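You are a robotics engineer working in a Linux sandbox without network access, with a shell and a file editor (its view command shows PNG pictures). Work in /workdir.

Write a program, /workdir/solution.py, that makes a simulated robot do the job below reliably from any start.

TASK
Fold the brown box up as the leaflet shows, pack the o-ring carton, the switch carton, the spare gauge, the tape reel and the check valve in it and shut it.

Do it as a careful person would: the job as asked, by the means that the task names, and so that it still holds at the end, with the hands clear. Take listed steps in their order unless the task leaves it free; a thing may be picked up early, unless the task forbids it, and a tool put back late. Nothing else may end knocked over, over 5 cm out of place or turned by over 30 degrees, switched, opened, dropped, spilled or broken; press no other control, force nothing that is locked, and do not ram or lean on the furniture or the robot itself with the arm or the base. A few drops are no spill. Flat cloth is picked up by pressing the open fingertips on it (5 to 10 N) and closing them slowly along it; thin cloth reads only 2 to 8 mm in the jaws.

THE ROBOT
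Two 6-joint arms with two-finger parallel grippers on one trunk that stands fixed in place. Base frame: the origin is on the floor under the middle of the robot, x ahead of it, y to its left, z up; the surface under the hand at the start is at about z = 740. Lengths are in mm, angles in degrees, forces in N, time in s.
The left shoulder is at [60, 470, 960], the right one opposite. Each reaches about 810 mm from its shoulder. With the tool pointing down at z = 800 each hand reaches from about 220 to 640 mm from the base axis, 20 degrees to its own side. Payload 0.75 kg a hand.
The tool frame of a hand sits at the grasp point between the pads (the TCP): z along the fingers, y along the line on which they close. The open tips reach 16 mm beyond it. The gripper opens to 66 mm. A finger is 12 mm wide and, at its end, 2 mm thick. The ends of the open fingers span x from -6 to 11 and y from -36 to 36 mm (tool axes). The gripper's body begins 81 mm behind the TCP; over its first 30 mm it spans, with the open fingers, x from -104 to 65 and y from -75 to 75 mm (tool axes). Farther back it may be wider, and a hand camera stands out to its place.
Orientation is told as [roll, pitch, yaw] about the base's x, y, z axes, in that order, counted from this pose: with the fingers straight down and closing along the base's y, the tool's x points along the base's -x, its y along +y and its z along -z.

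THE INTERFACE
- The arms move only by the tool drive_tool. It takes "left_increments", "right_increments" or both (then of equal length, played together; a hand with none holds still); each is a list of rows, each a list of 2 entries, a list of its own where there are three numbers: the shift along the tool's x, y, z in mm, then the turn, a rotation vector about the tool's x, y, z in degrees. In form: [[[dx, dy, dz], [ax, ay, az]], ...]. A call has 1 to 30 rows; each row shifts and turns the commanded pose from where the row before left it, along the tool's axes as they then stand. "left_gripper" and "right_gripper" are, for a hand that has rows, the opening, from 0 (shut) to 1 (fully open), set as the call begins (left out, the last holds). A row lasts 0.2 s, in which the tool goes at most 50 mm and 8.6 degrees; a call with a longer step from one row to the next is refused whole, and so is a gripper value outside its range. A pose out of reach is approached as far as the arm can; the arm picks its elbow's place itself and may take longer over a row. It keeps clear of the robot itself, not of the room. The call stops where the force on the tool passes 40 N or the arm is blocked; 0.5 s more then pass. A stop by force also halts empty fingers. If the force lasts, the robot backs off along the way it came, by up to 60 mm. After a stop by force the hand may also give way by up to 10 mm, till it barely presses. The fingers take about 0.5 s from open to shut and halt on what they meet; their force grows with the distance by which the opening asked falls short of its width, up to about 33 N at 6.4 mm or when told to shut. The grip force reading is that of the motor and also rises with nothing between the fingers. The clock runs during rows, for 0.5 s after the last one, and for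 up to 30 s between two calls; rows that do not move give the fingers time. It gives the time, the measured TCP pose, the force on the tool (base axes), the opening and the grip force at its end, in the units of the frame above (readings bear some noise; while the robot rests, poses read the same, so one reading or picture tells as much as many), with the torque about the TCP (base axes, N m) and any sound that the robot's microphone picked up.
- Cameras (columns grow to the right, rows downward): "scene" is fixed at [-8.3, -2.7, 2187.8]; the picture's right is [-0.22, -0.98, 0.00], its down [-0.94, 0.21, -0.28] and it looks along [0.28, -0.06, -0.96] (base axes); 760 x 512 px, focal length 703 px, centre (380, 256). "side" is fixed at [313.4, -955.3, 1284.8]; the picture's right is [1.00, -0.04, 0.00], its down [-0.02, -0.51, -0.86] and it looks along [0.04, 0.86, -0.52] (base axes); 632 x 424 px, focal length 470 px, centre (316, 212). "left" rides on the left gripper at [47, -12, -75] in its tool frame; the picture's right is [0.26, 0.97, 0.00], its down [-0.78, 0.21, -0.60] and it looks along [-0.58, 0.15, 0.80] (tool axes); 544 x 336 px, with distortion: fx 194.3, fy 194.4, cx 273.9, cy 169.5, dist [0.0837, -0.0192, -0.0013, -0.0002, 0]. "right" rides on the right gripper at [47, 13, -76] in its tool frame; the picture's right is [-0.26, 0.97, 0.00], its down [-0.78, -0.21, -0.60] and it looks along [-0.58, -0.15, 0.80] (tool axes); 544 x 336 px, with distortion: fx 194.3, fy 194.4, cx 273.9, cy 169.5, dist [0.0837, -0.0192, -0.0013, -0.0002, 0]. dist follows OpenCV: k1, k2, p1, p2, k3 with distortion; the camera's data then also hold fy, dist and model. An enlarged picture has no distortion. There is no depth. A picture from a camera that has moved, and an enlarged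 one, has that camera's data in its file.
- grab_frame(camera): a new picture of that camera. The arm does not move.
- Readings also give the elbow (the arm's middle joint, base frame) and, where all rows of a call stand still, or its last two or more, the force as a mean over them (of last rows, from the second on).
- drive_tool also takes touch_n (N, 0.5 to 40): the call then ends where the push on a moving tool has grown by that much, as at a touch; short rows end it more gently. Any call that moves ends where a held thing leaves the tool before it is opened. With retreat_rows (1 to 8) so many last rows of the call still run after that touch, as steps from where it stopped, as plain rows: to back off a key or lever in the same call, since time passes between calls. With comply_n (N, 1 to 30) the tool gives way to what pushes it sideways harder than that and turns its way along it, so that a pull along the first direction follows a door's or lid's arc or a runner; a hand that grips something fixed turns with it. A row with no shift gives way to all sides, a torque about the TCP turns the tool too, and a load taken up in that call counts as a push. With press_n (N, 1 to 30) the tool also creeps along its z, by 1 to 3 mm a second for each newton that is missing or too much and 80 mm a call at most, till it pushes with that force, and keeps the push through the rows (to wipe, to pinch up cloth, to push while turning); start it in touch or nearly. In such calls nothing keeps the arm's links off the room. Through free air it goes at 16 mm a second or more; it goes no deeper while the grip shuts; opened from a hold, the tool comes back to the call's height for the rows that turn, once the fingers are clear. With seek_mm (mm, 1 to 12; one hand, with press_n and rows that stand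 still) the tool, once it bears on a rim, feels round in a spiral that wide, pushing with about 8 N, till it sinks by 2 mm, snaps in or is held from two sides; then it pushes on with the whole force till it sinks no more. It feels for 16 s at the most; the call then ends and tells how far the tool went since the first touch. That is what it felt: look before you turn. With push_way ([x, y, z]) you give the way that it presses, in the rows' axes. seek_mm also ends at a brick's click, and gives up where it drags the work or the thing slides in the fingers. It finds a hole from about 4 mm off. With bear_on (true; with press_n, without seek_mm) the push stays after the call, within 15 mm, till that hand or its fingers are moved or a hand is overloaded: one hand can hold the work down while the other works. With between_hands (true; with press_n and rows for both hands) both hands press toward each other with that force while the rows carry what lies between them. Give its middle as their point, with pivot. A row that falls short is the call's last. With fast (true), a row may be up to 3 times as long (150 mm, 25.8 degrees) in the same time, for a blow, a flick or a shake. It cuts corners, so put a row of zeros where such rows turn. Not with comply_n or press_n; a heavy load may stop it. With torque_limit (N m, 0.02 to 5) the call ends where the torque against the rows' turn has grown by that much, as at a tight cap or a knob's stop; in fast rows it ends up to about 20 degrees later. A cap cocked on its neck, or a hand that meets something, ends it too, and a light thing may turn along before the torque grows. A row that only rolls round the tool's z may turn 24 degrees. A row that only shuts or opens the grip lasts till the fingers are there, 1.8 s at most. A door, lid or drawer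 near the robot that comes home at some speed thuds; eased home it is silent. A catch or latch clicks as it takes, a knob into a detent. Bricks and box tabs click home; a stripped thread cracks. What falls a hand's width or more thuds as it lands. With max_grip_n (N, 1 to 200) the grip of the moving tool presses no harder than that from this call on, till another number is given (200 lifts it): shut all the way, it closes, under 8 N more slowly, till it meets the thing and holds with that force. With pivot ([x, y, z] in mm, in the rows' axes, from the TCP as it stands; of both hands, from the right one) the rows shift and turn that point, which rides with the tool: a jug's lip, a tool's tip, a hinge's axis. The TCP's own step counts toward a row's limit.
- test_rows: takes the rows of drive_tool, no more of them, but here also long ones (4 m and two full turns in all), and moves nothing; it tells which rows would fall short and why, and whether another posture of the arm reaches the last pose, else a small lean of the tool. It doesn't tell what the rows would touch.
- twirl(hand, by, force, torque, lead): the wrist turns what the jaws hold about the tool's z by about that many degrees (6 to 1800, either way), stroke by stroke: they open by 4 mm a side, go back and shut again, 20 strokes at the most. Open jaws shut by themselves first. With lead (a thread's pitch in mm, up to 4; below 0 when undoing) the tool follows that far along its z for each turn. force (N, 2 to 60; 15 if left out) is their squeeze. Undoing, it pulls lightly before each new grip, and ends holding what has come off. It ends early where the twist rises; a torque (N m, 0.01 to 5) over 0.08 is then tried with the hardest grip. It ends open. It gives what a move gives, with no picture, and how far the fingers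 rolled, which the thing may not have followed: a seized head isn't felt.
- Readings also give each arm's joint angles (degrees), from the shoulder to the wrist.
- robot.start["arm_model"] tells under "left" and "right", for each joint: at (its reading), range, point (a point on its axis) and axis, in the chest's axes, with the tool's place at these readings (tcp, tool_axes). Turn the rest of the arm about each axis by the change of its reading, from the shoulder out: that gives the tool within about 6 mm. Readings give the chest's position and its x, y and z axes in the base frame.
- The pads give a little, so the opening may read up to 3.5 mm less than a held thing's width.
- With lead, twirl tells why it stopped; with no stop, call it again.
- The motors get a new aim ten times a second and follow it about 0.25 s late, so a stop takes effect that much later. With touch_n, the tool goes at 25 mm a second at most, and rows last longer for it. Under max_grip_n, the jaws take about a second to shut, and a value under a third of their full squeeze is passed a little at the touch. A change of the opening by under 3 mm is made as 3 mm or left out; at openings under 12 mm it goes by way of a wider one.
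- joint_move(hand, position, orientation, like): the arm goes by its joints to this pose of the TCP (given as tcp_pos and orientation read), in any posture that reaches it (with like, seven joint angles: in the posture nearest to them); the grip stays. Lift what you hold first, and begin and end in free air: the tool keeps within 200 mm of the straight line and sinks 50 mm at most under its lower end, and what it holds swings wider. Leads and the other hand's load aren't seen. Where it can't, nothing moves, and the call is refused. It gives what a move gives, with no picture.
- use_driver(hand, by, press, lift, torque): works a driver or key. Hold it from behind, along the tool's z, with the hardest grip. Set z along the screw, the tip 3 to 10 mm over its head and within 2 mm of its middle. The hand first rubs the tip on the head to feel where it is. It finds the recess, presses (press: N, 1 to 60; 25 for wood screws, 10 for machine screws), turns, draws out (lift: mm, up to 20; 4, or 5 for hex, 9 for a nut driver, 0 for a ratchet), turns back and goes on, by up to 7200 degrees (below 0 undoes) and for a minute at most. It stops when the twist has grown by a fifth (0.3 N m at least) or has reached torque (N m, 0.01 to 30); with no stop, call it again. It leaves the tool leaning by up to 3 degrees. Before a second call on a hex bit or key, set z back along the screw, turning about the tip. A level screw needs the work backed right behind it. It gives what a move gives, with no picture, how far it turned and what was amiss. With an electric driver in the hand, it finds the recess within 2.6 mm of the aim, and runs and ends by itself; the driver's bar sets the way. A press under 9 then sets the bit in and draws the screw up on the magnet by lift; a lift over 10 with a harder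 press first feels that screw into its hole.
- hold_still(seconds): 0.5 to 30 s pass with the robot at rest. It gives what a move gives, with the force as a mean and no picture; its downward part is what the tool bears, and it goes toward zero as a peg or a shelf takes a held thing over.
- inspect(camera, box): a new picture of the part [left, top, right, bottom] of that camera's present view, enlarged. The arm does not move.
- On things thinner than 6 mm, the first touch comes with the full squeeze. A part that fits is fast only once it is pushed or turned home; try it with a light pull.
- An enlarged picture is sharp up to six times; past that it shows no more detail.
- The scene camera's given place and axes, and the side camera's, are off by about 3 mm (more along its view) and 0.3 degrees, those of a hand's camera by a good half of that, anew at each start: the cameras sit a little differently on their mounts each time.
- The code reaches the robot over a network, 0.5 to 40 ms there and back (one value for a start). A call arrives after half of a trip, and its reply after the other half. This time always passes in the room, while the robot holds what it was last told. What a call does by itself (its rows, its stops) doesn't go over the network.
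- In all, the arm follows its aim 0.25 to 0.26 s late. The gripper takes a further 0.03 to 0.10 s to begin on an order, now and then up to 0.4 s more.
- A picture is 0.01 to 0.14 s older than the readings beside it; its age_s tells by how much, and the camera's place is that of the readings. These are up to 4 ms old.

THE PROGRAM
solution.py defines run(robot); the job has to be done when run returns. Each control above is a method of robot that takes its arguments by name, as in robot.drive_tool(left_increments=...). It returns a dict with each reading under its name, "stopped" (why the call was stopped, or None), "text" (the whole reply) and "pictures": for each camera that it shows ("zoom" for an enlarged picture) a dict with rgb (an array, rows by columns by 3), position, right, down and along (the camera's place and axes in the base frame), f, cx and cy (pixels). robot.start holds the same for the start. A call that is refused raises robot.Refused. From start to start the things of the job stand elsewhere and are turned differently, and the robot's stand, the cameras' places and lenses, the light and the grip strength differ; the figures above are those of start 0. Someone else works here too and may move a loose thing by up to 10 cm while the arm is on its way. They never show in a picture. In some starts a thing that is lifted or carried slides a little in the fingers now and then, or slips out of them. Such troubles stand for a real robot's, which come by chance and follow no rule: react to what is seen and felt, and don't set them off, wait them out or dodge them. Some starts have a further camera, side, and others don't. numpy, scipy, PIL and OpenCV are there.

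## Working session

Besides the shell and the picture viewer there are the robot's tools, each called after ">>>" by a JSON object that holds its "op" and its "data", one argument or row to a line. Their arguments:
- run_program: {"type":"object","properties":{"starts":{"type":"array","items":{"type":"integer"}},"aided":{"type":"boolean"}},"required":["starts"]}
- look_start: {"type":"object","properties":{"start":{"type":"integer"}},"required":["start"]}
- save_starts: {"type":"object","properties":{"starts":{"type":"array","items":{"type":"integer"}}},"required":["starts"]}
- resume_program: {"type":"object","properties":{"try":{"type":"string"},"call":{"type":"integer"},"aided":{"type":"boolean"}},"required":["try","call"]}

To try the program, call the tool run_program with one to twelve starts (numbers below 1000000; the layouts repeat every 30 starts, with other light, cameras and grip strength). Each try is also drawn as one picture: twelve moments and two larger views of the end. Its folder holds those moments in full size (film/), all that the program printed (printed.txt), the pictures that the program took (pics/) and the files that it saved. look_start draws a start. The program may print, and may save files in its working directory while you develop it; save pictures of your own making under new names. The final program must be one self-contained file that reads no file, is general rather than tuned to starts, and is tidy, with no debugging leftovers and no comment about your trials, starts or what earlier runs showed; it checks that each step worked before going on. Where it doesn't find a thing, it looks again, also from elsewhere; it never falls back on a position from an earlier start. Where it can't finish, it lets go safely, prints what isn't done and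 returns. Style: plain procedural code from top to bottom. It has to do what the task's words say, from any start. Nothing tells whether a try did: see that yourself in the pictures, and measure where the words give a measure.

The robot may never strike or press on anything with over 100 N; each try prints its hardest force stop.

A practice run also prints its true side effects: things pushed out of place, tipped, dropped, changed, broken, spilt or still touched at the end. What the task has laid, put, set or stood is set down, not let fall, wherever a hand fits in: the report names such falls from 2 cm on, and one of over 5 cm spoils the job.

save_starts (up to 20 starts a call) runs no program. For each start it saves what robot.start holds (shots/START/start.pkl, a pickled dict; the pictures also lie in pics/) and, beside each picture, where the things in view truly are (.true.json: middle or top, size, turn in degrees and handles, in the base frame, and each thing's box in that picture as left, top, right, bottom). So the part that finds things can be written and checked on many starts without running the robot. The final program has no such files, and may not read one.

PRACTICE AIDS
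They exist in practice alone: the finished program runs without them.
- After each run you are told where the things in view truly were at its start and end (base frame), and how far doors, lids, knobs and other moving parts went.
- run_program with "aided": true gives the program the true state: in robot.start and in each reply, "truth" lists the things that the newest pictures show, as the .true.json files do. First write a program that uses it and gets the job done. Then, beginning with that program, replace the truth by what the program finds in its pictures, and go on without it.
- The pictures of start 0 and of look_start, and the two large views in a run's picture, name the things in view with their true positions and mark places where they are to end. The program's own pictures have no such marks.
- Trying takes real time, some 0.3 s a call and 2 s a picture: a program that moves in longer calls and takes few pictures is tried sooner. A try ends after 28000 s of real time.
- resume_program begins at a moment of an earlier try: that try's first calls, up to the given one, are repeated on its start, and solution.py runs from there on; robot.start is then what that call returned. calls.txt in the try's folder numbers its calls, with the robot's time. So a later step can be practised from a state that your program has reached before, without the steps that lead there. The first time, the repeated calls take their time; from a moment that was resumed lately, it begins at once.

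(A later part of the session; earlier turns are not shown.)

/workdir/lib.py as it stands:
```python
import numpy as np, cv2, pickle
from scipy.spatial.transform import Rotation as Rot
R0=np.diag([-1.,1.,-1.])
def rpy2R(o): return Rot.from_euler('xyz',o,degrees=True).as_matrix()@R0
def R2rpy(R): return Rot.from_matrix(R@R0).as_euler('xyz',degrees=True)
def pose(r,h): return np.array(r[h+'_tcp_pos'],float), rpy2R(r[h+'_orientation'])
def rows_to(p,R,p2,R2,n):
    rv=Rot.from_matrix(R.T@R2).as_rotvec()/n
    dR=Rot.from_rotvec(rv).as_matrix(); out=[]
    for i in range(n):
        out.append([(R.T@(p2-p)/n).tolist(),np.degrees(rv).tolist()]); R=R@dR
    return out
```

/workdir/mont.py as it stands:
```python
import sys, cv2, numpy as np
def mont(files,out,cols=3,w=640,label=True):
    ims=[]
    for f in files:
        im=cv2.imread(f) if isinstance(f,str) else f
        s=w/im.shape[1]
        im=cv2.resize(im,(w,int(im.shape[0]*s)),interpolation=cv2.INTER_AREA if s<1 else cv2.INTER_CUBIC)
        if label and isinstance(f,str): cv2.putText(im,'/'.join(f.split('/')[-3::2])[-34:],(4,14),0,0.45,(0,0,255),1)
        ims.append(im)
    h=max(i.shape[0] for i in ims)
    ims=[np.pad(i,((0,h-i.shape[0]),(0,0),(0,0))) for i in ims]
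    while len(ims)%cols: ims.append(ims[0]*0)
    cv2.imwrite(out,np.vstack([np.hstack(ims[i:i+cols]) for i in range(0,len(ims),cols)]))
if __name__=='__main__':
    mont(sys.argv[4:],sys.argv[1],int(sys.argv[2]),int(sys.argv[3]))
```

>>> {"op": "run_program", "data": {
  "starts": [11],
  "aided": true
}}

```text
start 11: the program ran to its end; ended at 5 s after 10 calls; force stops 0; side effects: none; picture: runs/004_start11/film.png
truly, at the start (base frame, mm): brown box middle [451.0, 29.0, 741.0], turned 180.0 degrees; o-ring carton middle [356.0, 317.0, 750.0], turned 5.0 degrees; brown box inside top [451.0, 27.0, 743.0], turned 180.0 degrees; switch carton middle [476.0, -413.0, 750.0], turned 175.0 degrees; spare gauge middle [365.0, -374.0, 751.0], turned -156.0 degrees; tape reel middle [500.0, 465.0, 748.0], turned 98.0 degrees; check valve middle [576.0, -376.0, 750.0], turned -162.0 degrees; brown box right front ear middle [324.0, 142.0, 741.0], turned to -0.0 degrees (shut 90.0, open 0.0); brown box right side middle [323.0, 29.0, 741.0], turned to 0.0 degrees (shut 90.0, open 0.0); brown box front wall middle [452.0, 142.0, 741.0], turned to -0.0 degrees (shut 90.0, open 0.0); brown box right back ear middle [323.0, -83.0, 741.0], turned to 0.0 degrees (shut 90.0, open 0.0); brown box right lid wing middle [333.0, -195.0, 741.0], turned to 0.0 degrees (shut 90.0, open 0.0); brown box wall top middle [452.0, 172.0, 741.0], turned to -0.0 degrees (shut 90.0, open 0.0); brown box inner wall middle [452.0, 201.0, 741.0], turned to -0.0 degrees (shut 90.0, open 0.0); brown box back wall middle [451.0, -85.0, 741.0], turned to -0.0 degrees (shut 90.0, open 0.0); brown box lid middle [450.0, -193.0, 741.0], turned to 0.0 degrees (shut 90.0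, open 0.0)
truly, at the end (base frame, mm): brown box middle [451.0, 29.0, 741.0], turned 180.0 degrees; o-ring carton middle [356.0, 317.0, 750.0], turned 5.0 degrees; brown box inside top [451.0, 27.0, 743.0], turned 180.0 degrees; switch carton middle [476.0, -413.0, 750.0], turned 175.0 degrees; spare gauge middle [365.0, -374.0, 751.0], turned -156.0 degrees; tape reel middle [500.0, 465.0, 748.0], turned 98.0 degrees; check valve middle [576.0, -376.0, 750.0], turned -162.0 degrees
truly, parts that move: brown box right front ear turns from 90 (shut) to 0 (open) degrees: -0 at the start, -0 to -0 on the way, -0 at the end; brown box right side turns from 90 (shut) to 0 (open) degrees: 0 at the start, 0 to 0 on the way, 0 at the end; brown box front wall turns from 90 (shut) to 0 (open) degrees: -0 at the start, -0 to -0 on the way, -0 at the end; brown box right back ear turns from 90 (shut) to 0 (open) degrees: 0 at the start, 0 to 0 on the way, 0 at the end; brown box right lid wing turns from 90 (shut) to 0 (open) degrees: 0 at the start, 0 to 0 on the way, 0 at the end; brown box wall top turns from 90 (shut) to 0 (open) degrees: -0 at the start, -0 to -0 on the way, -0 at the end; brown box inner wall turns from 90 (shut) to 0 (open) degrees: -0 at the start, -0 to -0 on the way, -0 at the end; brown box back wall turns from 90 (shut) to 0 (open) degrees: -0 at the start, -0 to -0 on the way, -0 at the end
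```

```bash
cd /workdir; cat >> lib.py <<'E'
def project(pic,P):
    D=np.asarray(P,float)-np.asarray(pic['position'])
    z=D@np.asarray(pic['along']); x=D@np.asarray(pic['right'])/z; y=D@np.asarray(pic['down'])/z
    if 'dist' in pic:
        k1,k2,p1,p2,k3=pic['dist']; r2=x*x+y*y; g=1+k1*r2+k2*r2*r2+k3*r2**3
        x,y=x*g+2*p1*x*y+p2*(r2+2*x*x), y*g+p1*(r2+2*y*y)+2*p2*x*y
    return np.stack([pic['cx']+pic['f']*x,pic['cy']+pic.get('fy',pic['f'])*y],-1)
E
python3 - <<'E'
exec(open('lib.py').read())
b,pic,out=pickle.load(open('runs/004_start11/z.pkl','rb'))
print({k:v for k,v in out[0].items() if k!='rgb'},out[0]['rgb'].shape)
a=np.radians(b['yaw']); ex=np.array([np.cos(a),np.sin(a),0]); ey=np.array([-np.sin(a),np.cos(a),0])
S=3
Y,X=np.meshgrid(np.arange(-230,370,1/S),np.arange(-180,180,1/S))
P=np.array(b['centre'])+[0,0,2]+X[...,None]*ex+Y[...,None]*ey
acc=np.zeros(X.shape+(3,)); w=np.zeros(X.shape)
for z in out:
    uv=project(z,P).astype(np.float32)
    im=cv2.remap(z['rgb'],uv[...,0],uv[...,1],cv2.INTER_LINEAR)
    m=np.clip(np.minimum(np.minimum(uv[...,0],759-uv[...,0]),np.minimum(uv[...,1],511-uv[...,1])),0,100)**2
    acc+=im*m[...,None]; w+=m
im=(acc/np.maximum(w,1e-6)[...,None]).astype(np.uint8)[...,::-1].copy()
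cv2.imwrite('v/rect_raw.png',im)
for y in range(-200,370,50):
    cv2.line(im,((y+230)*S,0),((y+230)*S,20),(0,0,255),1); cv2.putText(im,str(y),((y+230)*S+2,30),0,0.5,(0,0,255),1)
for x in range(-150,180,50):
    cv2.line(im,(0,(x+180)*S),(20,(x+180)*S),(0,0,255),1); cv2.putText(im,str(x),(22,(x+180)*S),0,0.5,(0,0,255),1)
cv2.imwrite('v/a.png',im)
E
```

```text
{'position': array([ 578. ,   61.2, 1853.9]), 'right': array([-0.7279,  0.6857,  0.    ]), 'down': array([ 0.6792,  0.7211, -0.1369]), 'along': array([-0.0938, -0.0996, -0.9906]), 'f': 1787.0, 'cx': 192.5, 'cy': -75.7, 'age_s': 0.077} (512, 760, 3)
```

View /workdir/v/a.png

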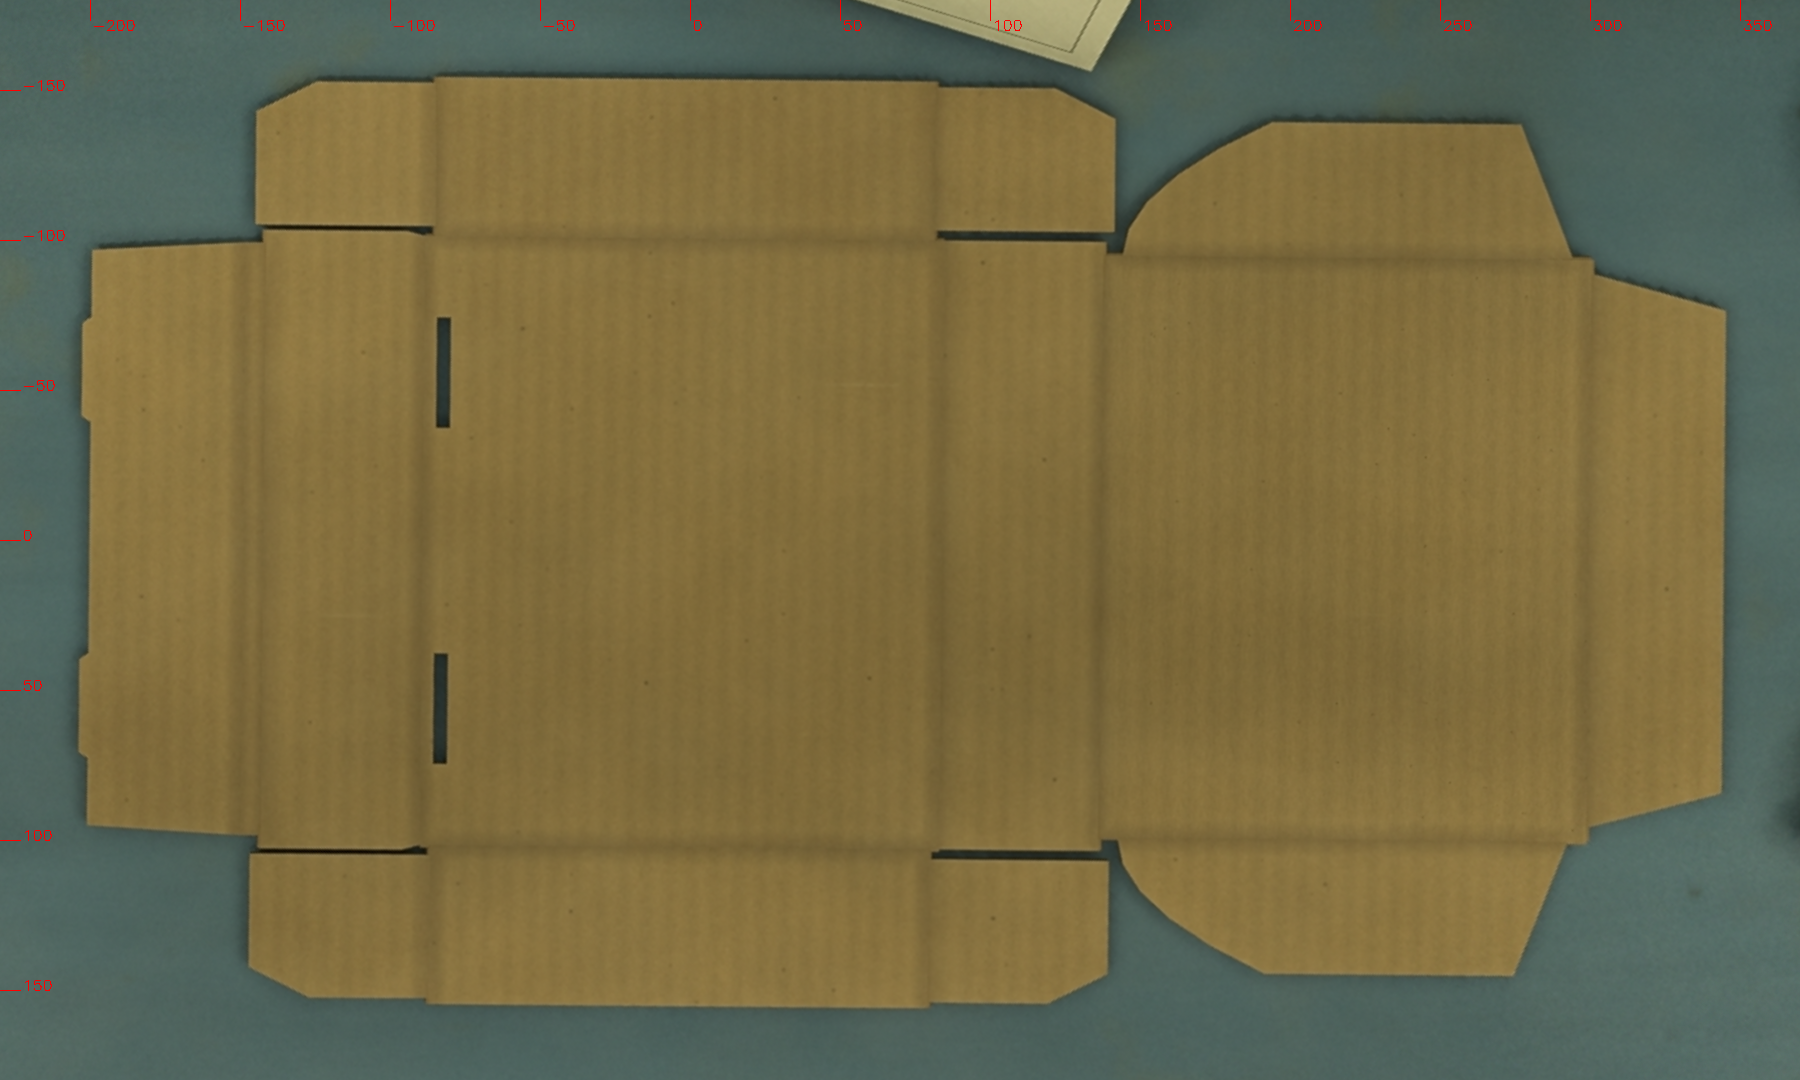

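```bash
cd /workdir
cat >> lib.py <<'E'
class Arm:
    def __init__(s,m,chest=(0,0,960)):
        idx=[0,1,3,4,5,6]
        s.at=np.array(m['at'])[idx]; s.rng=np.array(m['range'])[idx]
        s.pt=np.array(m['point'])[idx]+chest; s.ax=np.array(m['axis'])[idx]; s.ax/=np.linalg.norm(s.ax,axis=1)[:,None]
        s.p=np.array(m['tcp'])+chest; s.R=Rot.from_matrix(np.array(m['tool_axes']).T).as_matrix()
    def fk(s,q,full=False):
        R=np.eye(3); t=np.zeros(3); A=[];P=[]
        for i in range(6):
            A.append(R@s.ax[i]); P.append(R@s.pt[i]+t)
            Ri=Rot.from_rotvec(s.ax[i]*np.radians(q[i]-s.at[i])).as_matrix()
            t=t+R@(s.pt[i]-Ri@s.pt[i]); R=R@Ri
        p=R@s.p+t; Rt=R@s.R
        if full:
            A=np.array(A);P=np.array(P)
            return p,Rt,np.vstack([np.cross(A,p-P).T,A.T]),P
        return p,Rt
    def ik(s,p,R,q):
        q=np.array(q,float)
        for it in range(60):
            pp,RR,J,_=s.fk(q,True)
            e=np.r_[p-pp,200*Rot.from_matrix(R@RR.T).as_rotvec()]; J=J.copy(); J[3:]*=200
            if np.linalg.norm(e)<0.05: break
            d=np.degrees(J.T@np.linalg.solve(J@J.T+100*np.eye(6),e)); d*=min(1,20/np.abs(d).max())
            q=np.clip(q+d,s.rng[:,0],s.rng[:,1])
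        return q,np.linalg.norm(e)
def q6(r,h): return np.array(r[h+'_joint angles'])[[0,1,3,4,5,6]]
E
python3 - <<'E'
exec(open('lib.py').read())
np.set_printoptions(precision=1,suppress=True)
s=pickle.load(open('shots/0/start.pkl','rb'))
for h in ('left','right'):
    a=Arm(s['arm_model'][h]); p,R,J,P=a.fk(np.zeros(6),True); print(h,p,R,P,J[3:].T,sep='\n')
    for i in (3,5):
        t=pickle.load(open(f'shots/{i}/start.pkl','rb')); p,R=a.fk(q6(t,h)); print(p,R2rpy(R),t[h+'_tcp_pos'],t[h+'_orientation'])
E
cat > solution.py <<'E'
exec(open('/workdir/lib.py').read())
def run(robot):
    r=robot.start
    pl,Rl=pose(r,'left'); pr,Rr=pose(r,'right')
    def z(r,h,cam):
        pic=r0['pictures'][cam]; p,R=pose(r,h); u,v=project(pic,p-70*R[:,2])
        w=pic['f']*190/np.linalg.norm(p-pic['position'])
        robot.inspect(camera=cam,box=[int(u-w),int(v-w*.67),int(u+w),int(v+w*.67)])
    r0=r
    for yaw,g in ((0,1),(-90,1),(-90,0),(-45,0)):
        pr,Rr=pose(r,'right')
        r=robot.drive_tool(right_increments=rows_to(pr,Rr,np.array([400,-400,900.]),rpy2R([0,0,yaw]),20),right_gripper=g)
        z(r,'right','side'); robot.grab_frame(camera='right')
    z(r,'right','scene')
E
```

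```text
left
[ 119.5  470.1 1759.8]
[[ 1.  0. -0.]
 [-0.  1. -0.]
 [ 0.  0.  1.]]
[[  60.   470.   911.9]
 [  60.   470.   960. ]
 [ 119.5  470.  1260. ]
 [ 119.6  470.  1460. ]
 [ 119.6  469.9 1560. ]
 [ 119.6  470.  1664.7]]
[[ 0.  0. -1.]
 [-0.  1.  0.]
 [-0.  1.  0.]
 [-0.  0. -1.]
 [ 0.  1.  0.]
 [-0.  0. -1.]]
[ 337.3  103.5 1004. ] [ 1.   0.7 -0.3] [337.4, 103.7, 1004.0] [1.1, 0.8, -0.3]
[ 287.    29.7 1037.3] [ 1.2  0.7 -0.4] [287.2, 29.6, 1037.2] [1.2, 0.7, -0.3]
right
[ 119.5 -470.  1759.8]
[[ 1. -0. -0.]
 [ 0.  1.  0.]
 [ 0. -0.  1.]]
[[  60.  -470.   912. ]
 [  60.  -470.   960. ]
 [ 119.5 -470.  1260. ]
 [ 119.5 -470.  1460. ]
 [ 119.5 -470.  1560. ]
 [ 119.5 -470.  1664.7]]
[[ 0.  0.  1.]
 [ 0.  1.  0.]
 [ 0.  1. -0.]
 [-0.  0.  1.]
 [-0.  1. -0.]
 [-0.  0.  1.]]
[ 316.7 -155.4 1050.3] [-0.9  0.7  0.4] [316.9, -155.8, 1050.6] [-0.9, 0.7, 0.4]
[ 361.1 -210.1 1049.1] [-0.8  0.9  0.2] [361.4, -210.1, 1049.3] [-0.9, 0.9, 0.1]
```

>>> {"op": "run_program", "data": {
  "starts": [0]
}}

```text
start 0: the program ran to its end; ended at 19 s after 13 calls; force stops 0; side effects: none; picture: runs/005_start0/film.png
truly, at the start (base frame, mm): brown box middle [333.0, 23.0, 741.0], turned -176.0 degrees; o-ring carton middle [360.0, 293.0, 750.0], turned -36.0 degrees; brown box inside top [334.0, 21.0, 743.0], turned -176.0 degrees; switch carton middle [650.0, -234.0, 750.0], turned 8.0 degrees; spare gauge middle [391.0, -499.0, 751.0], turned -63.0 degrees; tape reel middle [291.0, 381.0, 748.0], turned -154.0 degrees; check valve middle [244.0, -366.0, 750.0], turned -82.0 degrees; brown box lid middle [349.0, -198.0, 741.0], turned to 0.0 degrees (shut 90.0, open 0.0); brown box back wall middle [342.0, -90.0, 741.0], turned to -0.0 degrees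 (shut 90.0, open 0.0); brown box right lid wing middle [232.0, -210.0, 741.0], turned to 0.0 degrees (shut 90.0, open 0.0); brown box right back ear middle [214.0, -98.0, 741.0], turned to 0.0 degrees (shut 90.0, open 0.0); brown box right side middle [206.0, 14.0, 741.0], turned to 0.0 degrees (shut 90.0, open 0.0); brown box front wall middle [325.0, 136.0, 741.0], turned to -0.0 degrees (shut 90.0, open 0.0); brown box right front ear middle [198.0, 126.0, 741.0], turned to -0.0 degrees (shut 90.0, open 0.0); brown box wall top middle [323.0, 166.0, 741.0], turned to -0.0 degrees (shut 90.0, open 0.0); brown box lid flap middle [357.0, -301.0, 741.0], turned to 0.0 degrees (shut 90.0, open 0.0)
truly, at the end (base frame, mm): brown box middle [333.0, 23.0, 741.0], turned -176.0 degrees; o-ring carton middle [360.0, 293.0, 750.0], turned -36.0 degrees; brown box inside top [334.0, 21.0, 743.0], turned -176.0 degrees; switch carton middle [650.0, -234.0, 750.0], turned 8.0 degrees; spare gauge middle [391.0, -499.0, 751.0], turned -63.0 degrees; tape reel middle [291.0, 381.0, 748.0], turned -154.0 degrees; check valve middle [244.0, -366.0, 750.0], turned -82.0 degrees; brown box lid flap middle [357.0, -301.0, 741.0], turned to 0.0 degrees (shut 90.0, open 0.0); brown box lid middle [349.0, -198.0, 741.0], turned to 0.0 degrees (shut 90.0, open 0.0); brown box left lid wing middle [467.0, -193.0, 741.0], turned to 0.0 degrees (shut 90.0, open 0.0); brown box right lid wing middle [232.0, -210.0, 741.0], turned to 0.0 degrees (shut 90.0, open 0.0); brown box right side middle [206.0, 14.0, 741.0], turned to 0.0 degrees (shut 90.0, open 0.0); brown box front wall middle [325.0, 136.0, 741.0], turned to -0.0 degrees (shut 90.0, open 0.0); brown box right front ear middle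 [198.0, 126.0, 741.0], turned to -0.0 degrees (shut 90.0, open 0.0); brown box wall top middle [323.0, 166.0, 741.0], turned to -0.0 degrees (shut 90.0, open 0.0); brown box inner wall middle [321.0, 195.0, 741.0], turned to -0.0 degrees (shut 90.0, open 0.0)
truly, parts that move: brown box lid turns from 90 (shut) to 0 (open) degrees: 0 at the start, 0 to 0 on the way, 0 at the end; brown box back wall turns from 90 (shut) to 0 (open) degrees: -0 at the start, -0 to -0 on the way, -0 at the end; brown box right lid wing turns from 90 (shut) to 0 (open) degrees: 0 at the start, 0 to 0 on the way, 0 at the end; brown box right back ear turns from 90 (shut) to 0 (open) degrees: 0 at the start, 0 to 0 on the way, 0 at the end; brown box right side turns from 90 (shut) to 0 (open) degrees: 0 at the start, 0 to 0 on the way, 0 at the end; brown box front wall turns from 90 (shut) to 0 (open) degrees: -0 at the start, -0 to -0 on the way, -0 at the end; brown box right front ear turns from 90 (shut) to 0 (open) degrees: -0 at the start, -0 to -0 on the way, -0 at the end; brown box wall top turns from 90 (shut) to 0 (open) degrees: -0 at the start, -0 to -0 on the way, -0 at the end
```

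```bash
cd /workdir; python3 mont.py v/a.png 3 620 runs/005_start0/pics/0*_zoom.png runs/005_start0/pics/009_right.png
```

```text
[ WARN:0@0.059] global loadsave.cpp:275 findDecoder imread_('runs/005_start0/pics/009_right.png'): can't open/read file: check file path/integrity
Traceback (most recent call last):
  File "/workdir/mont.py", line 15, in <module>
    mont(sys.argv[4:],sys.argv[1],int(sys.argv[2]),int(sys.argv[3]))
    ~~~~^^^^^^^^^^^^^^^^^^^^^^^^^^^^^^^^^^^^^^^^^^^^^^^^^^^^^^^^^^^^
  File "/workdir/mont.py", line 6, in mont
    s=w/im.shape[1]
        ^^^^^^^^
AttributeError: 'NoneType' object has no attribute 'shape'
```

View /workdir/v/a.png

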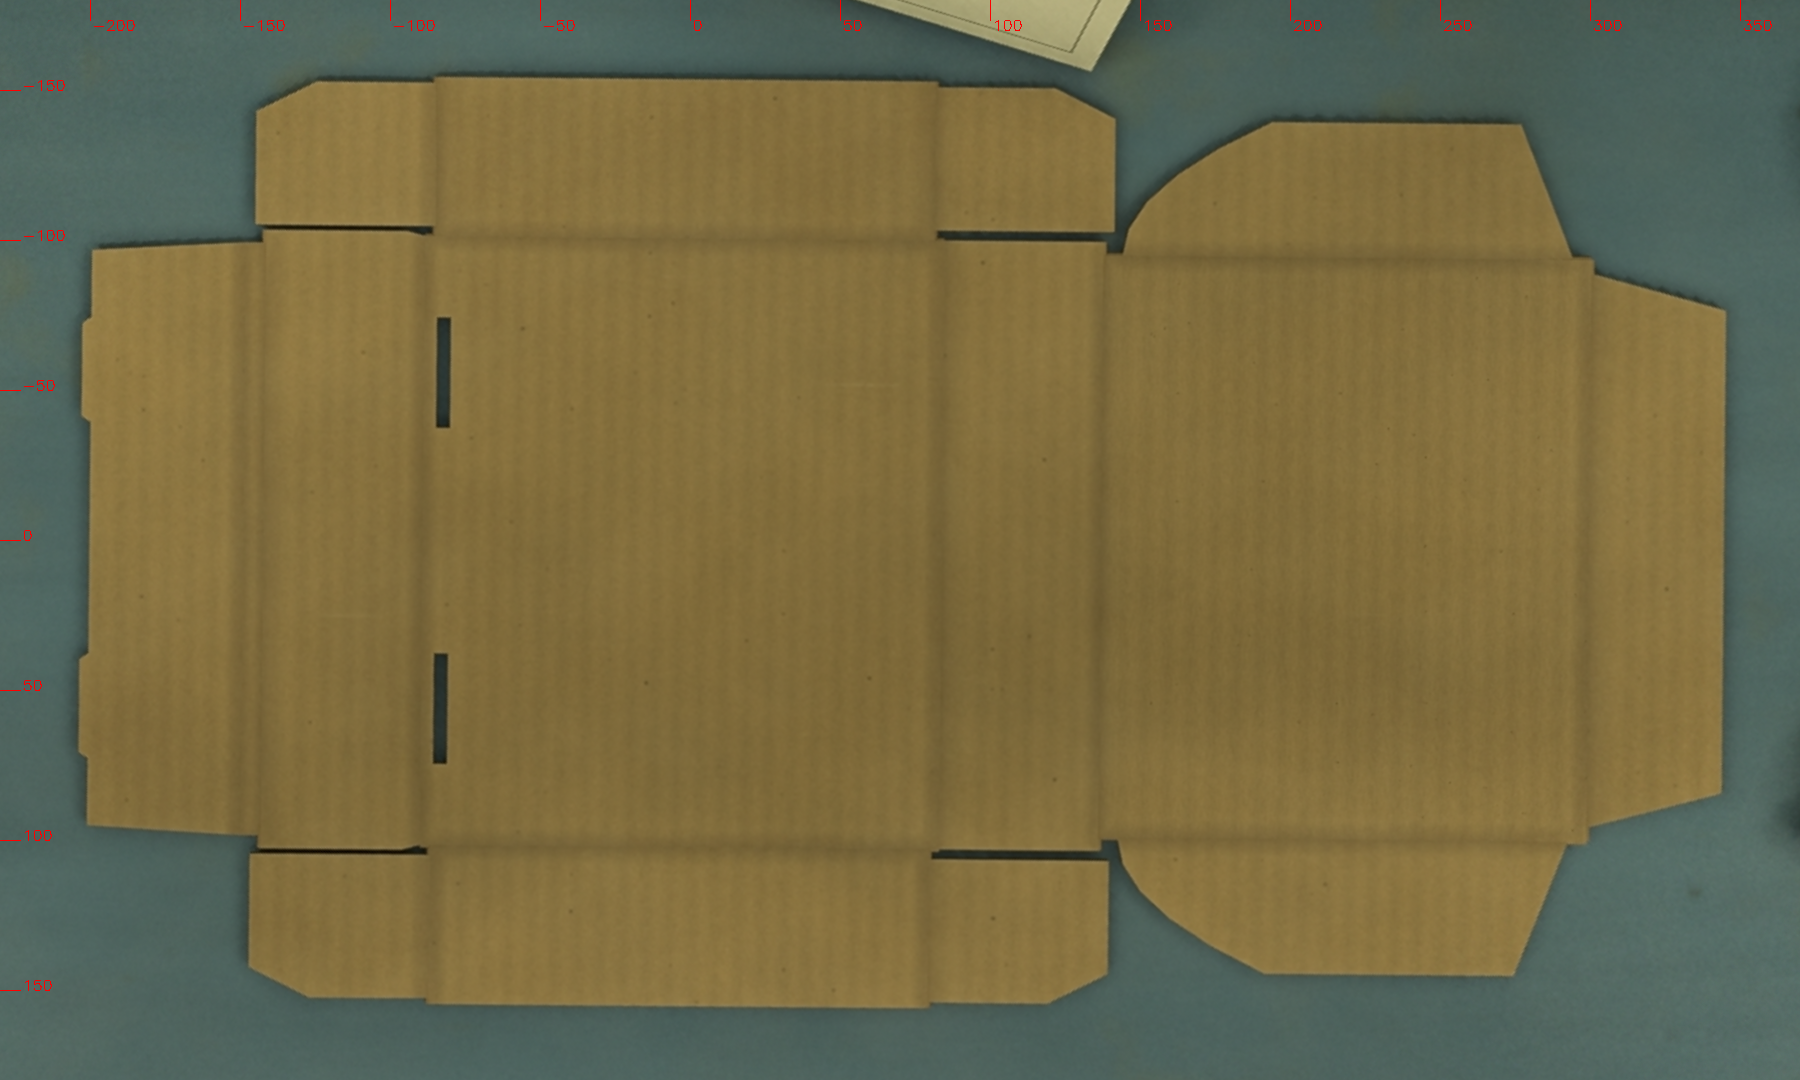

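```bash
cd /workdir; rm v/a.png; ls runs/005_start0/pics/*.png | tr '\n' ' '; python3 mont.py v/a.png 3 620 runs/005_start0/pics/0*_zoom.png $(ls runs/005_start0/pics/*_right.png | tail -1)
```

```text
runs/005_start0/pics/000_left.png runs/005_start0/pics/000_right.png runs/005_start0/pics/000_scene.png runs/005_start0/pics/000_side.png runs/005_start0/pics/002_zoom.png runs/005_start0/pics/003_right.png runs/005_start0/pics/006_zoom.png runs/005_start0/pics/007_right.png runs/005_start0/pics/009_zoom.png runs/005_start0/pics/010_right.png runs/005_start0/pics/013_zoom.png runs/005_start0/pics/014_right.png runs/005_start0/pics/015_zoom.png 
```

View /workdir/v/a.png

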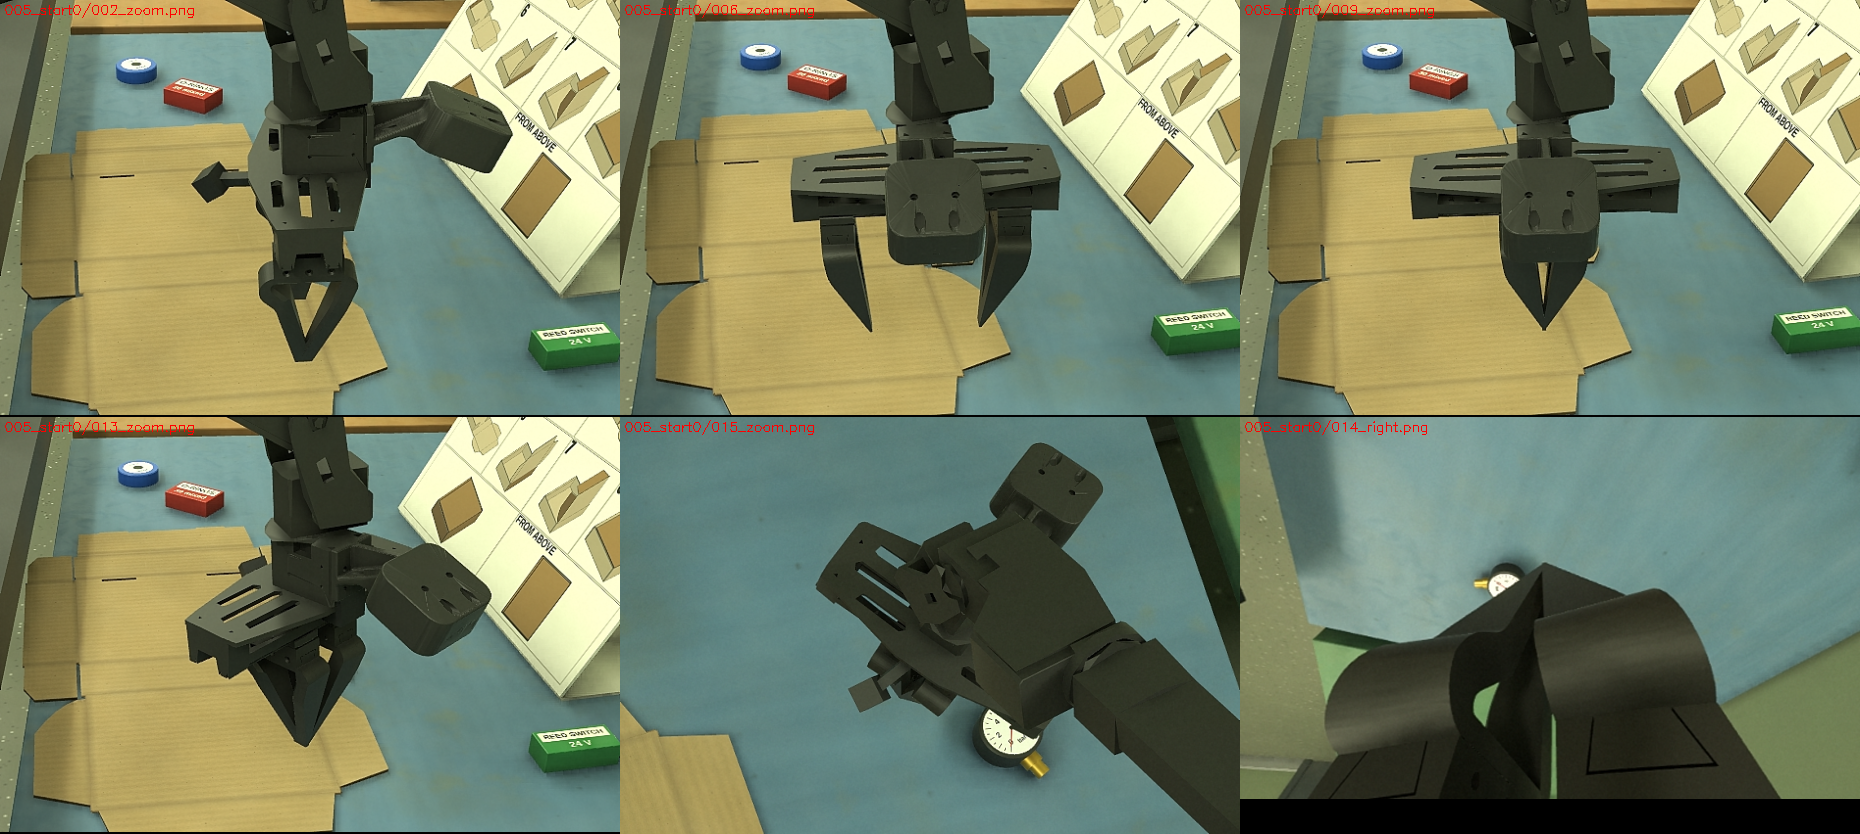

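```bash
cd /workdir; cat >> lib.py <<'E'
np.set_printoptions(precision=1,suppress=True,linewidth=170)
TIP=np.array([2.5,0,16.])
def unit(v): v=np.asarray(v,float); return v/np.linalg.norm(v)
def frame(z,y):
    z=unit(z); y=np.asarray(y,float); y=unit(y-(y@z)*z); return np.column_stack([np.cross(y,z),y,z])
def lean(az,tilt,roll=0):
    "fingers lean by tilt from straight down toward azimuth az; roll about the fingers"
    return Rot.from_euler('ZY',[az,-tilt],degrees=True).as_matrix()@R0@Rot.from_euler('z',roll,degrees=True).as_matrix()
class Bot:
    def __init__(s,robot):
        s.robot=robot; s.r=robot.start; s.aim={}; s.truth={}
        for h in ('left','right'): s.sync(h)
    def tip(s,h):
        p,R=pose(s.r,h); return p+R@TIP,R
    def sync(s,h): s.aim[h]=s.tip(h)
    def rows(s,h,way,v=25,w=6,n=None):
        p,R=s.aim[h]; out=[]
        for p2,R2 in way:
            p2=np.asarray(p2,float); R2=R if R2 is None else R2
            rv=Rot.from_matrix(R.T@R2).as_rotvec()
            k=n or int(max(1,np.ceil(np.linalg.norm(p2-p)/v),np.ceil(np.degrees(np.linalg.norm(rv))/w)))
            dR=Rot.from_rotvec(rv/k).as_matrix(); dp=(p2-p)/k
            for i in range(k):
                Rn=R@dR; out.append([(R.T@(dp-Rn@TIP+R@TIP)).tolist(),np.degrees(rv/k).tolist()]); R=Rn
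            p=p2
        s.aim[h]=(p,R); return out
    def go(s,h,way,g=None,v=25,w=6,wait=0,**kw):
        rows=s.rows(h,way,v,w)+[[[0,0,0],[0,0,0]]]*wait
        if g is not None: kw[h+'_gripper']=g
        for i in range(0,len(rows),30):
            s.r=s.robot.drive_tool(**{h+'_increments':rows[i:i+30]},**kw); s.note(s.r)
            if s.r['stopped']: break
        return s.r['stopped']
    def settle(s,h,p,R,n=2):
        for i in range(n):
            s.sync(h); s.go(h,[(p,R)],wait=2)
    def note(s,r):
        for t in r.get('truth',[]): s.truth[t['name']]=t
    def show(s,h,tag=''):
        p,R=s.tip(h); a=s.aim[h]
        print(tag,h[0],'tip',p,'d',p-a[0],'dR',np.degrees(Rot.from_matrix(R@a[1].T).as_rotvec()),'F',np.array(s.r.get(h+'_mean force',s.r[h+'_contact_force'])),'w',s.r[h+'_gripper_width'],s.r['stopped'] or '',s.r.get('sound',''))
    def angles(s):
        return {n[10:]:t['now'] for n,t in s.truth.items() if 'now' in t and abs(t['now'])>0.5}
    def zoom(s,cam,P,half):
        pic=s.robot.start['pictures'].get(cam) or s.robot.grab_frame(camera=cam)['pictures'][cam]
        u,v=project(pic,P); w=pic['f']*half/np.linalg.norm(P-pic['position']); H,W=pic['rgb'].shape[:2]
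        r=s.robot.inspect(camera=cam,box=[int(max(0,u-w)),int(max(0,v-w*.67)),int(min(W,u+w)),int(min(H,v+w*.67))]); s.note(r)
        return r['pictures']['zoom']
E
cat > solution.py <<'E'
exec(open('/workdir/lib.py').read())
def run(robot):
    b=Bot(robot); h='right'
    cam=robot.start['pictures']['side']; P=np.array([400,-250,830.]); d=unit(P-40*np.array([0,.5,-.85])*-1-cam['position'])
    z=unit(np.array([0,0,-1])-d*(-d[2])); out=[]
    print(z,d)
    for y,g in ((d,0),(np.cross(d,z),0),(np.cross(d,z),1),(np.cross(z,d),0)):
        R=frame(z,y); b.go(h,[(P,R)],g=g,wait=3); b.show(h); b.settle(h,P,R); b.show(h)
        out.append((b.zoom('side',P-110*z,200),b.tip(h)))
    pickle.dump(out,open('sil.pkl','wb'))
    R=lean(30,15); P=np.array([560,-280,790.])
    b.go(h,[(P+[0,0,60],R),(P,R)],wait=2); b.show(h); print(q6(b.r,h)); b.settle(h,P,R); b.show(h)
    for d in ([0,0,-3],[0,0,-3],[0,0,-3],[0,0,-3],[0,0,3],[0,0,3],[0,0,3],[0,0,3],[3,0,0],[3,0,0],[3,0,0],[-3,0,0],[-3,0,0],[-3,0,0],[0,3,0],[0,3,0],[0,-3,0],[0,-3,0]):
        b.go(h,[(b.aim[h][0]+d,R)],wait=2); b.show(h,str(d))
    b.go(h,[(P-[0,0,70],R)],v=4,touch_n=3); b.show(h,'touch'); print(b.r['text'][-300:]); b.sync(h)
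    for d in ([0,0,0],[0,0,-5],[0,0,-5],[0,0,-5],[-3,5,0],[-3,5,0],[-3,5,0],[-3,5,0],[3,-5,0],[3,-5,0],[3,-5,0],[3,-5,0],[5,3,0],[5,3,0],[5,3,0],[0,0,30]):
        b.go(h,[(b.aim[h][0]+d,R)],wait=3); b.show(h,str(d))
E
```

```text
(no output)
```

>>> {"op": "run_program", "data": {
  "starts": [0],
  "aided": true
}}

```text
start 0: the program ran to its end; ended at 79 s after 55 calls; force stops 0; side effects: none; picture: runs/006_start0/film.png
truly, at the start (base frame, mm): brown box middle [333.0, 23.0, 741.0], turned -176.0 degrees; o-ring carton middle [360.0, 293.0, 750.0], turned -36.0 degrees; brown box inside top [334.0, 21.0, 743.0], turned -176.0 degrees; switch carton middle [650.0, -234.0, 750.0], turned 8.0 degrees; spare gauge middle [391.0, -499.0, 751.0], turned -63.0 degrees; tape reel middle [291.0, 381.0, 748.0], turned -154.0 degrees; check valve middle [244.0, -366.0, 750.0], turned -82.0 degrees; brown box lid middle [349.0, -198.0, 741.0], turned to 0.0 degrees (shut 90.0, open 0.0); brown box back wall middle [342.0, -90.0, 741.0], turned to -0.0 degrees (shut 90.0, open 0.0); brown box right lid wing middle [232.0, -210.0, 741.0], turned to 0.0 degrees (shut 90.0, open 0.0); brown box right back ear middle [214.0, -98.0, 741.0], turned to 0.0 degrees (shut 90.0, open 0.0); brown box right side middle [206.0, 14.0, 741.0], turned to 0.0 degrees (shut 90.0, open 0.0); brown box front wall middle [325.0, 136.0, 741.0], turned to -0.0 degrees (shut 90.0, open 0.0); brown box right front ear middle [198.0, 126.0, 741.0], turned to -0.0 degrees (shut 90.0, open 0.0); brown box wall top middle [323.0, 166.0, 741.0], turned to -0.0 degrees (shut 90.0, open 0.0); brown box lid flap middle [357.0, -301.0, 741.0], turned to 0.0 degrees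 (shut 90.0, open 0.0)
truly, at the end (base frame, mm): brown box middle [333.0, 23.0, 741.0], turned -176.0 degrees; o-ring carton middle [360.0, 293.0, 750.0], turned -36.0 degrees; brown box inside top [334.0, 21.0, 743.0], turned -176.0 degrees; switch carton middle [650.0, -234.0, 750.0], turned 8.0 degrees; spare gauge middle [391.0, -499.0, 751.0], turned -63.0 degrees; tape reel middle [291.0, 381.0, 748.0], turned -154.0 degrees; check valve middle [244.0, -366.0, 750.0], turned -82.0 degrees; brown box left lid wing middle [467.0, -193.0, 741.0], turned to 0.0 degrees (shut 90.0, open 0.0); brown box left back ear middle [469.0, -80.0, 741.0], turned to 0.0 degrees (shut 90.0, open 0.0); brown box lid flap middle [357.0, -301.0, 741.0], turned to 0.0 degrees (shut 90.0, open 0.0); brown box lid middle [349.0, -198.0, 741.0], turned to 0.0 degrees (shut 90.0, open 0.0); brown box back wall middle [342.0, -90.0, 741.0], turned to -0.0 degrees (shut 90.0, open 0.0); brown box left side middle [461.0, 32.0, 741.0], turned to 0.0 degrees (shut 90.0, open 0.0); brown box right side middle [206.0, 14.0, 741.0], turned to 0.0 degrees (shut 90.0, open 0.0); brown box front wall middle [325.0, 136.0, 741.0], turned to -0.0 degrees (shut 90.0, open 0.0); brown box right front ear middle [198.0, 126.0, 741.0], turned to -0.0 degrees (shut 90.0, open 0.0)
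truly, parts that move: brown box lid turns from 90 (shut) to 0 (open) degrees: 0 at the start, 0 to 0 on the way, 0 at the end; brown box back wall turns from 90 (shut) to 0 (open) degrees: -0 at the start, -0 to -0 on the way, -0 at the end; brown box right lid wing turns from 90 (shut) to 0 (open) degrees: 0 at the start, 0 to 0 on the way, 0 at the end; brown box right back ear turns from 90 (shut) to 0 (open) degrees: 0 at the start, 0 to 0 on the way, 0 at the end; brown box right side turns from 90 (shut) to 0 (open) degrees: 0 at the start, 0 to 0 on the way, 0 at the end; brown box front wall turns from 90 (shut) to 0 (open) degrees: -0 at the start, -0 to -0 on the way, -0 at the end; brown box right front ear turns from 90 (shut) to 0 (open) degrees: -0 at the start, -0 to -0 on the way, -0 at the end; brown box wall top turns from 90 (shut) to 0 (open) degrees: -0 at the start, -0 to -0 on the way, -0 at the end
 r tip [ 559.4 -276.3  781.7] d [-0.6  0.7 -8.3] dR [-0.3  0.7 -0.3] F [ 1.1  0.7 -0.5] w 0.0  
[0, -3, 0] r tip [ 559.4 -276.8  781.5] d [-0.6  3.2 -8.5] dR [-0.3  0.7  0. ] F [ 3.5  1.3 -0.4] w 0.0  
touch r tip [ 563.6 -275.9  739.3] d [ 3.6  4.1 19.3] dR [ 0.1 -0.4  0.1] F [-1.7 -1.   5. ] w 0.0 stopped in row 16 (right hand): the force on the tool changed by as much as was asked; the commanded pose now lies on the row's line, as far along as the tool got 
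he tool's z of: [190.0, -160.0]
chest position: [-0.2, 0.1, 960.1]
chest axes: [[1.0, 0.0, 0.0002], [0.0, 1.0, 0.0], [-0.0002, 0.0, 1.0]]
stopped in row 16 (right hand): the force on the tool changed by as much as was asked; the commanded pose now lies on the row's line, as far along as the tool got
[0, 0, 0] r tip [ 562.6 -276.6  739.6] d [-1.  -0.7  0.3] dR [-0.2 -0.   0.2] F [-1.8 -0.6  0.8] w 0.0  
[0, 0, -5] r tip [ 563.2 -276.5  739.5] d [-0.4 -0.6  5.2] dR [-0.1 -0.2  0.2] F [-3.9 -1.5  3.3] w 0.0  
[0, 0, -5] r tip [ 563.6 -276.5  739.4] d [ 0.  -0.6 10.1] dR [-0.1 -0.2  0.2] F [-9.9 -3.6 11.3] w 0.0  
[0, 0, -5] r tip [ 564.  -276.3  739.3] d [ 0.4 -0.4 15. ] dR [-0.1 -0.2  0.1] F [-16.1  -6.6  19.6] w 0.0  
[-3, 5, 0] r tip [ 564.2 -276.4  739.3] d [ 3.6 -5.5 15. ] dR [-0.1 -0.3 -0.2] F [-14.   -6.4  19.1] w 0.0  
[-3, 5, 0] r tip [ 565.  -276.3  739.4] d [  7.4 -10.4  15.1] dR [-0.1 -0.5 -0.7] F [-10.2  -6.6  18.3] w 0.0  
[-3, 5, 0] r tip [ 565.  -276.5  739.3] d [ 10.4 -15.6  15. ] dR [-0.3 -0.7 -1.2] F [-7.8 -7.4 18.3] w 0.0  
[-3, 5, 0] r tip [ 565.1 -276.9  739.2] d [ 13.5 -21.   14.9] dR [-0.3 -1.  -1.7] F [-5.9 -8.8 17. ] w 0.0  
[3, -5, 0] r tip [ 565.1 -276.7  739.3] d [ 10.5 -15.8  15. ] dR [-0.3 -1.  -1.4] F [-7.  -8.1 16.7] w 0.0  
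[3, -5, 0] r tip [ 565.1 -276.3  739.3] d [  7.5 -10.4  15. ] dR [-0.2 -1.  -0.9] F [-7.9 -7.1 15.6] w 0.0  
[3, -5, 0] r tip [ 565.2 -276.1  739.3] d [ 4.6 -5.2 15. ] dR [-0.  -0.9 -0.5] F [-10.4  -6.3  15.7] w 0.0  
[3, -5, 0] r tip [ 565.  -275.6  739.4] d [ 1.4  0.3 15.1] dR [ 0.  -0.7  0. ] F [-12.7  -5.4  16. ] w 0.0  
[5, 3, 0] r tip [ 568.2 -274.3  739.4] d [-0.4 -1.4 15.1] dR [-0.  -0.1  0.1] F [-17.4  -7.4  19.6] w 0.0  
[5, 3, 0] r tip [ 573.4 -272.2  739.3] d [-0.2 -2.3 15. ] dR [-0.  -0.1  0.1] F [-17.   -6.8  19. ] w 0.0  
[5, 3, 0] r tip [ 578.9 -270.   739.5] d [ 0.3 -3.1 15.2] dR [-0.  -0.1  0.1] F [-16.9  -7.1  19.4] w 0.0  
[0, 0, 30] r tip [ 573.8 -271.5  741.4] d [ -4.8  -4.6 -12.9] dR [-0.6  1.3 -0.1] F [ 0.6 -0.1 -1.9] w 0.0
```

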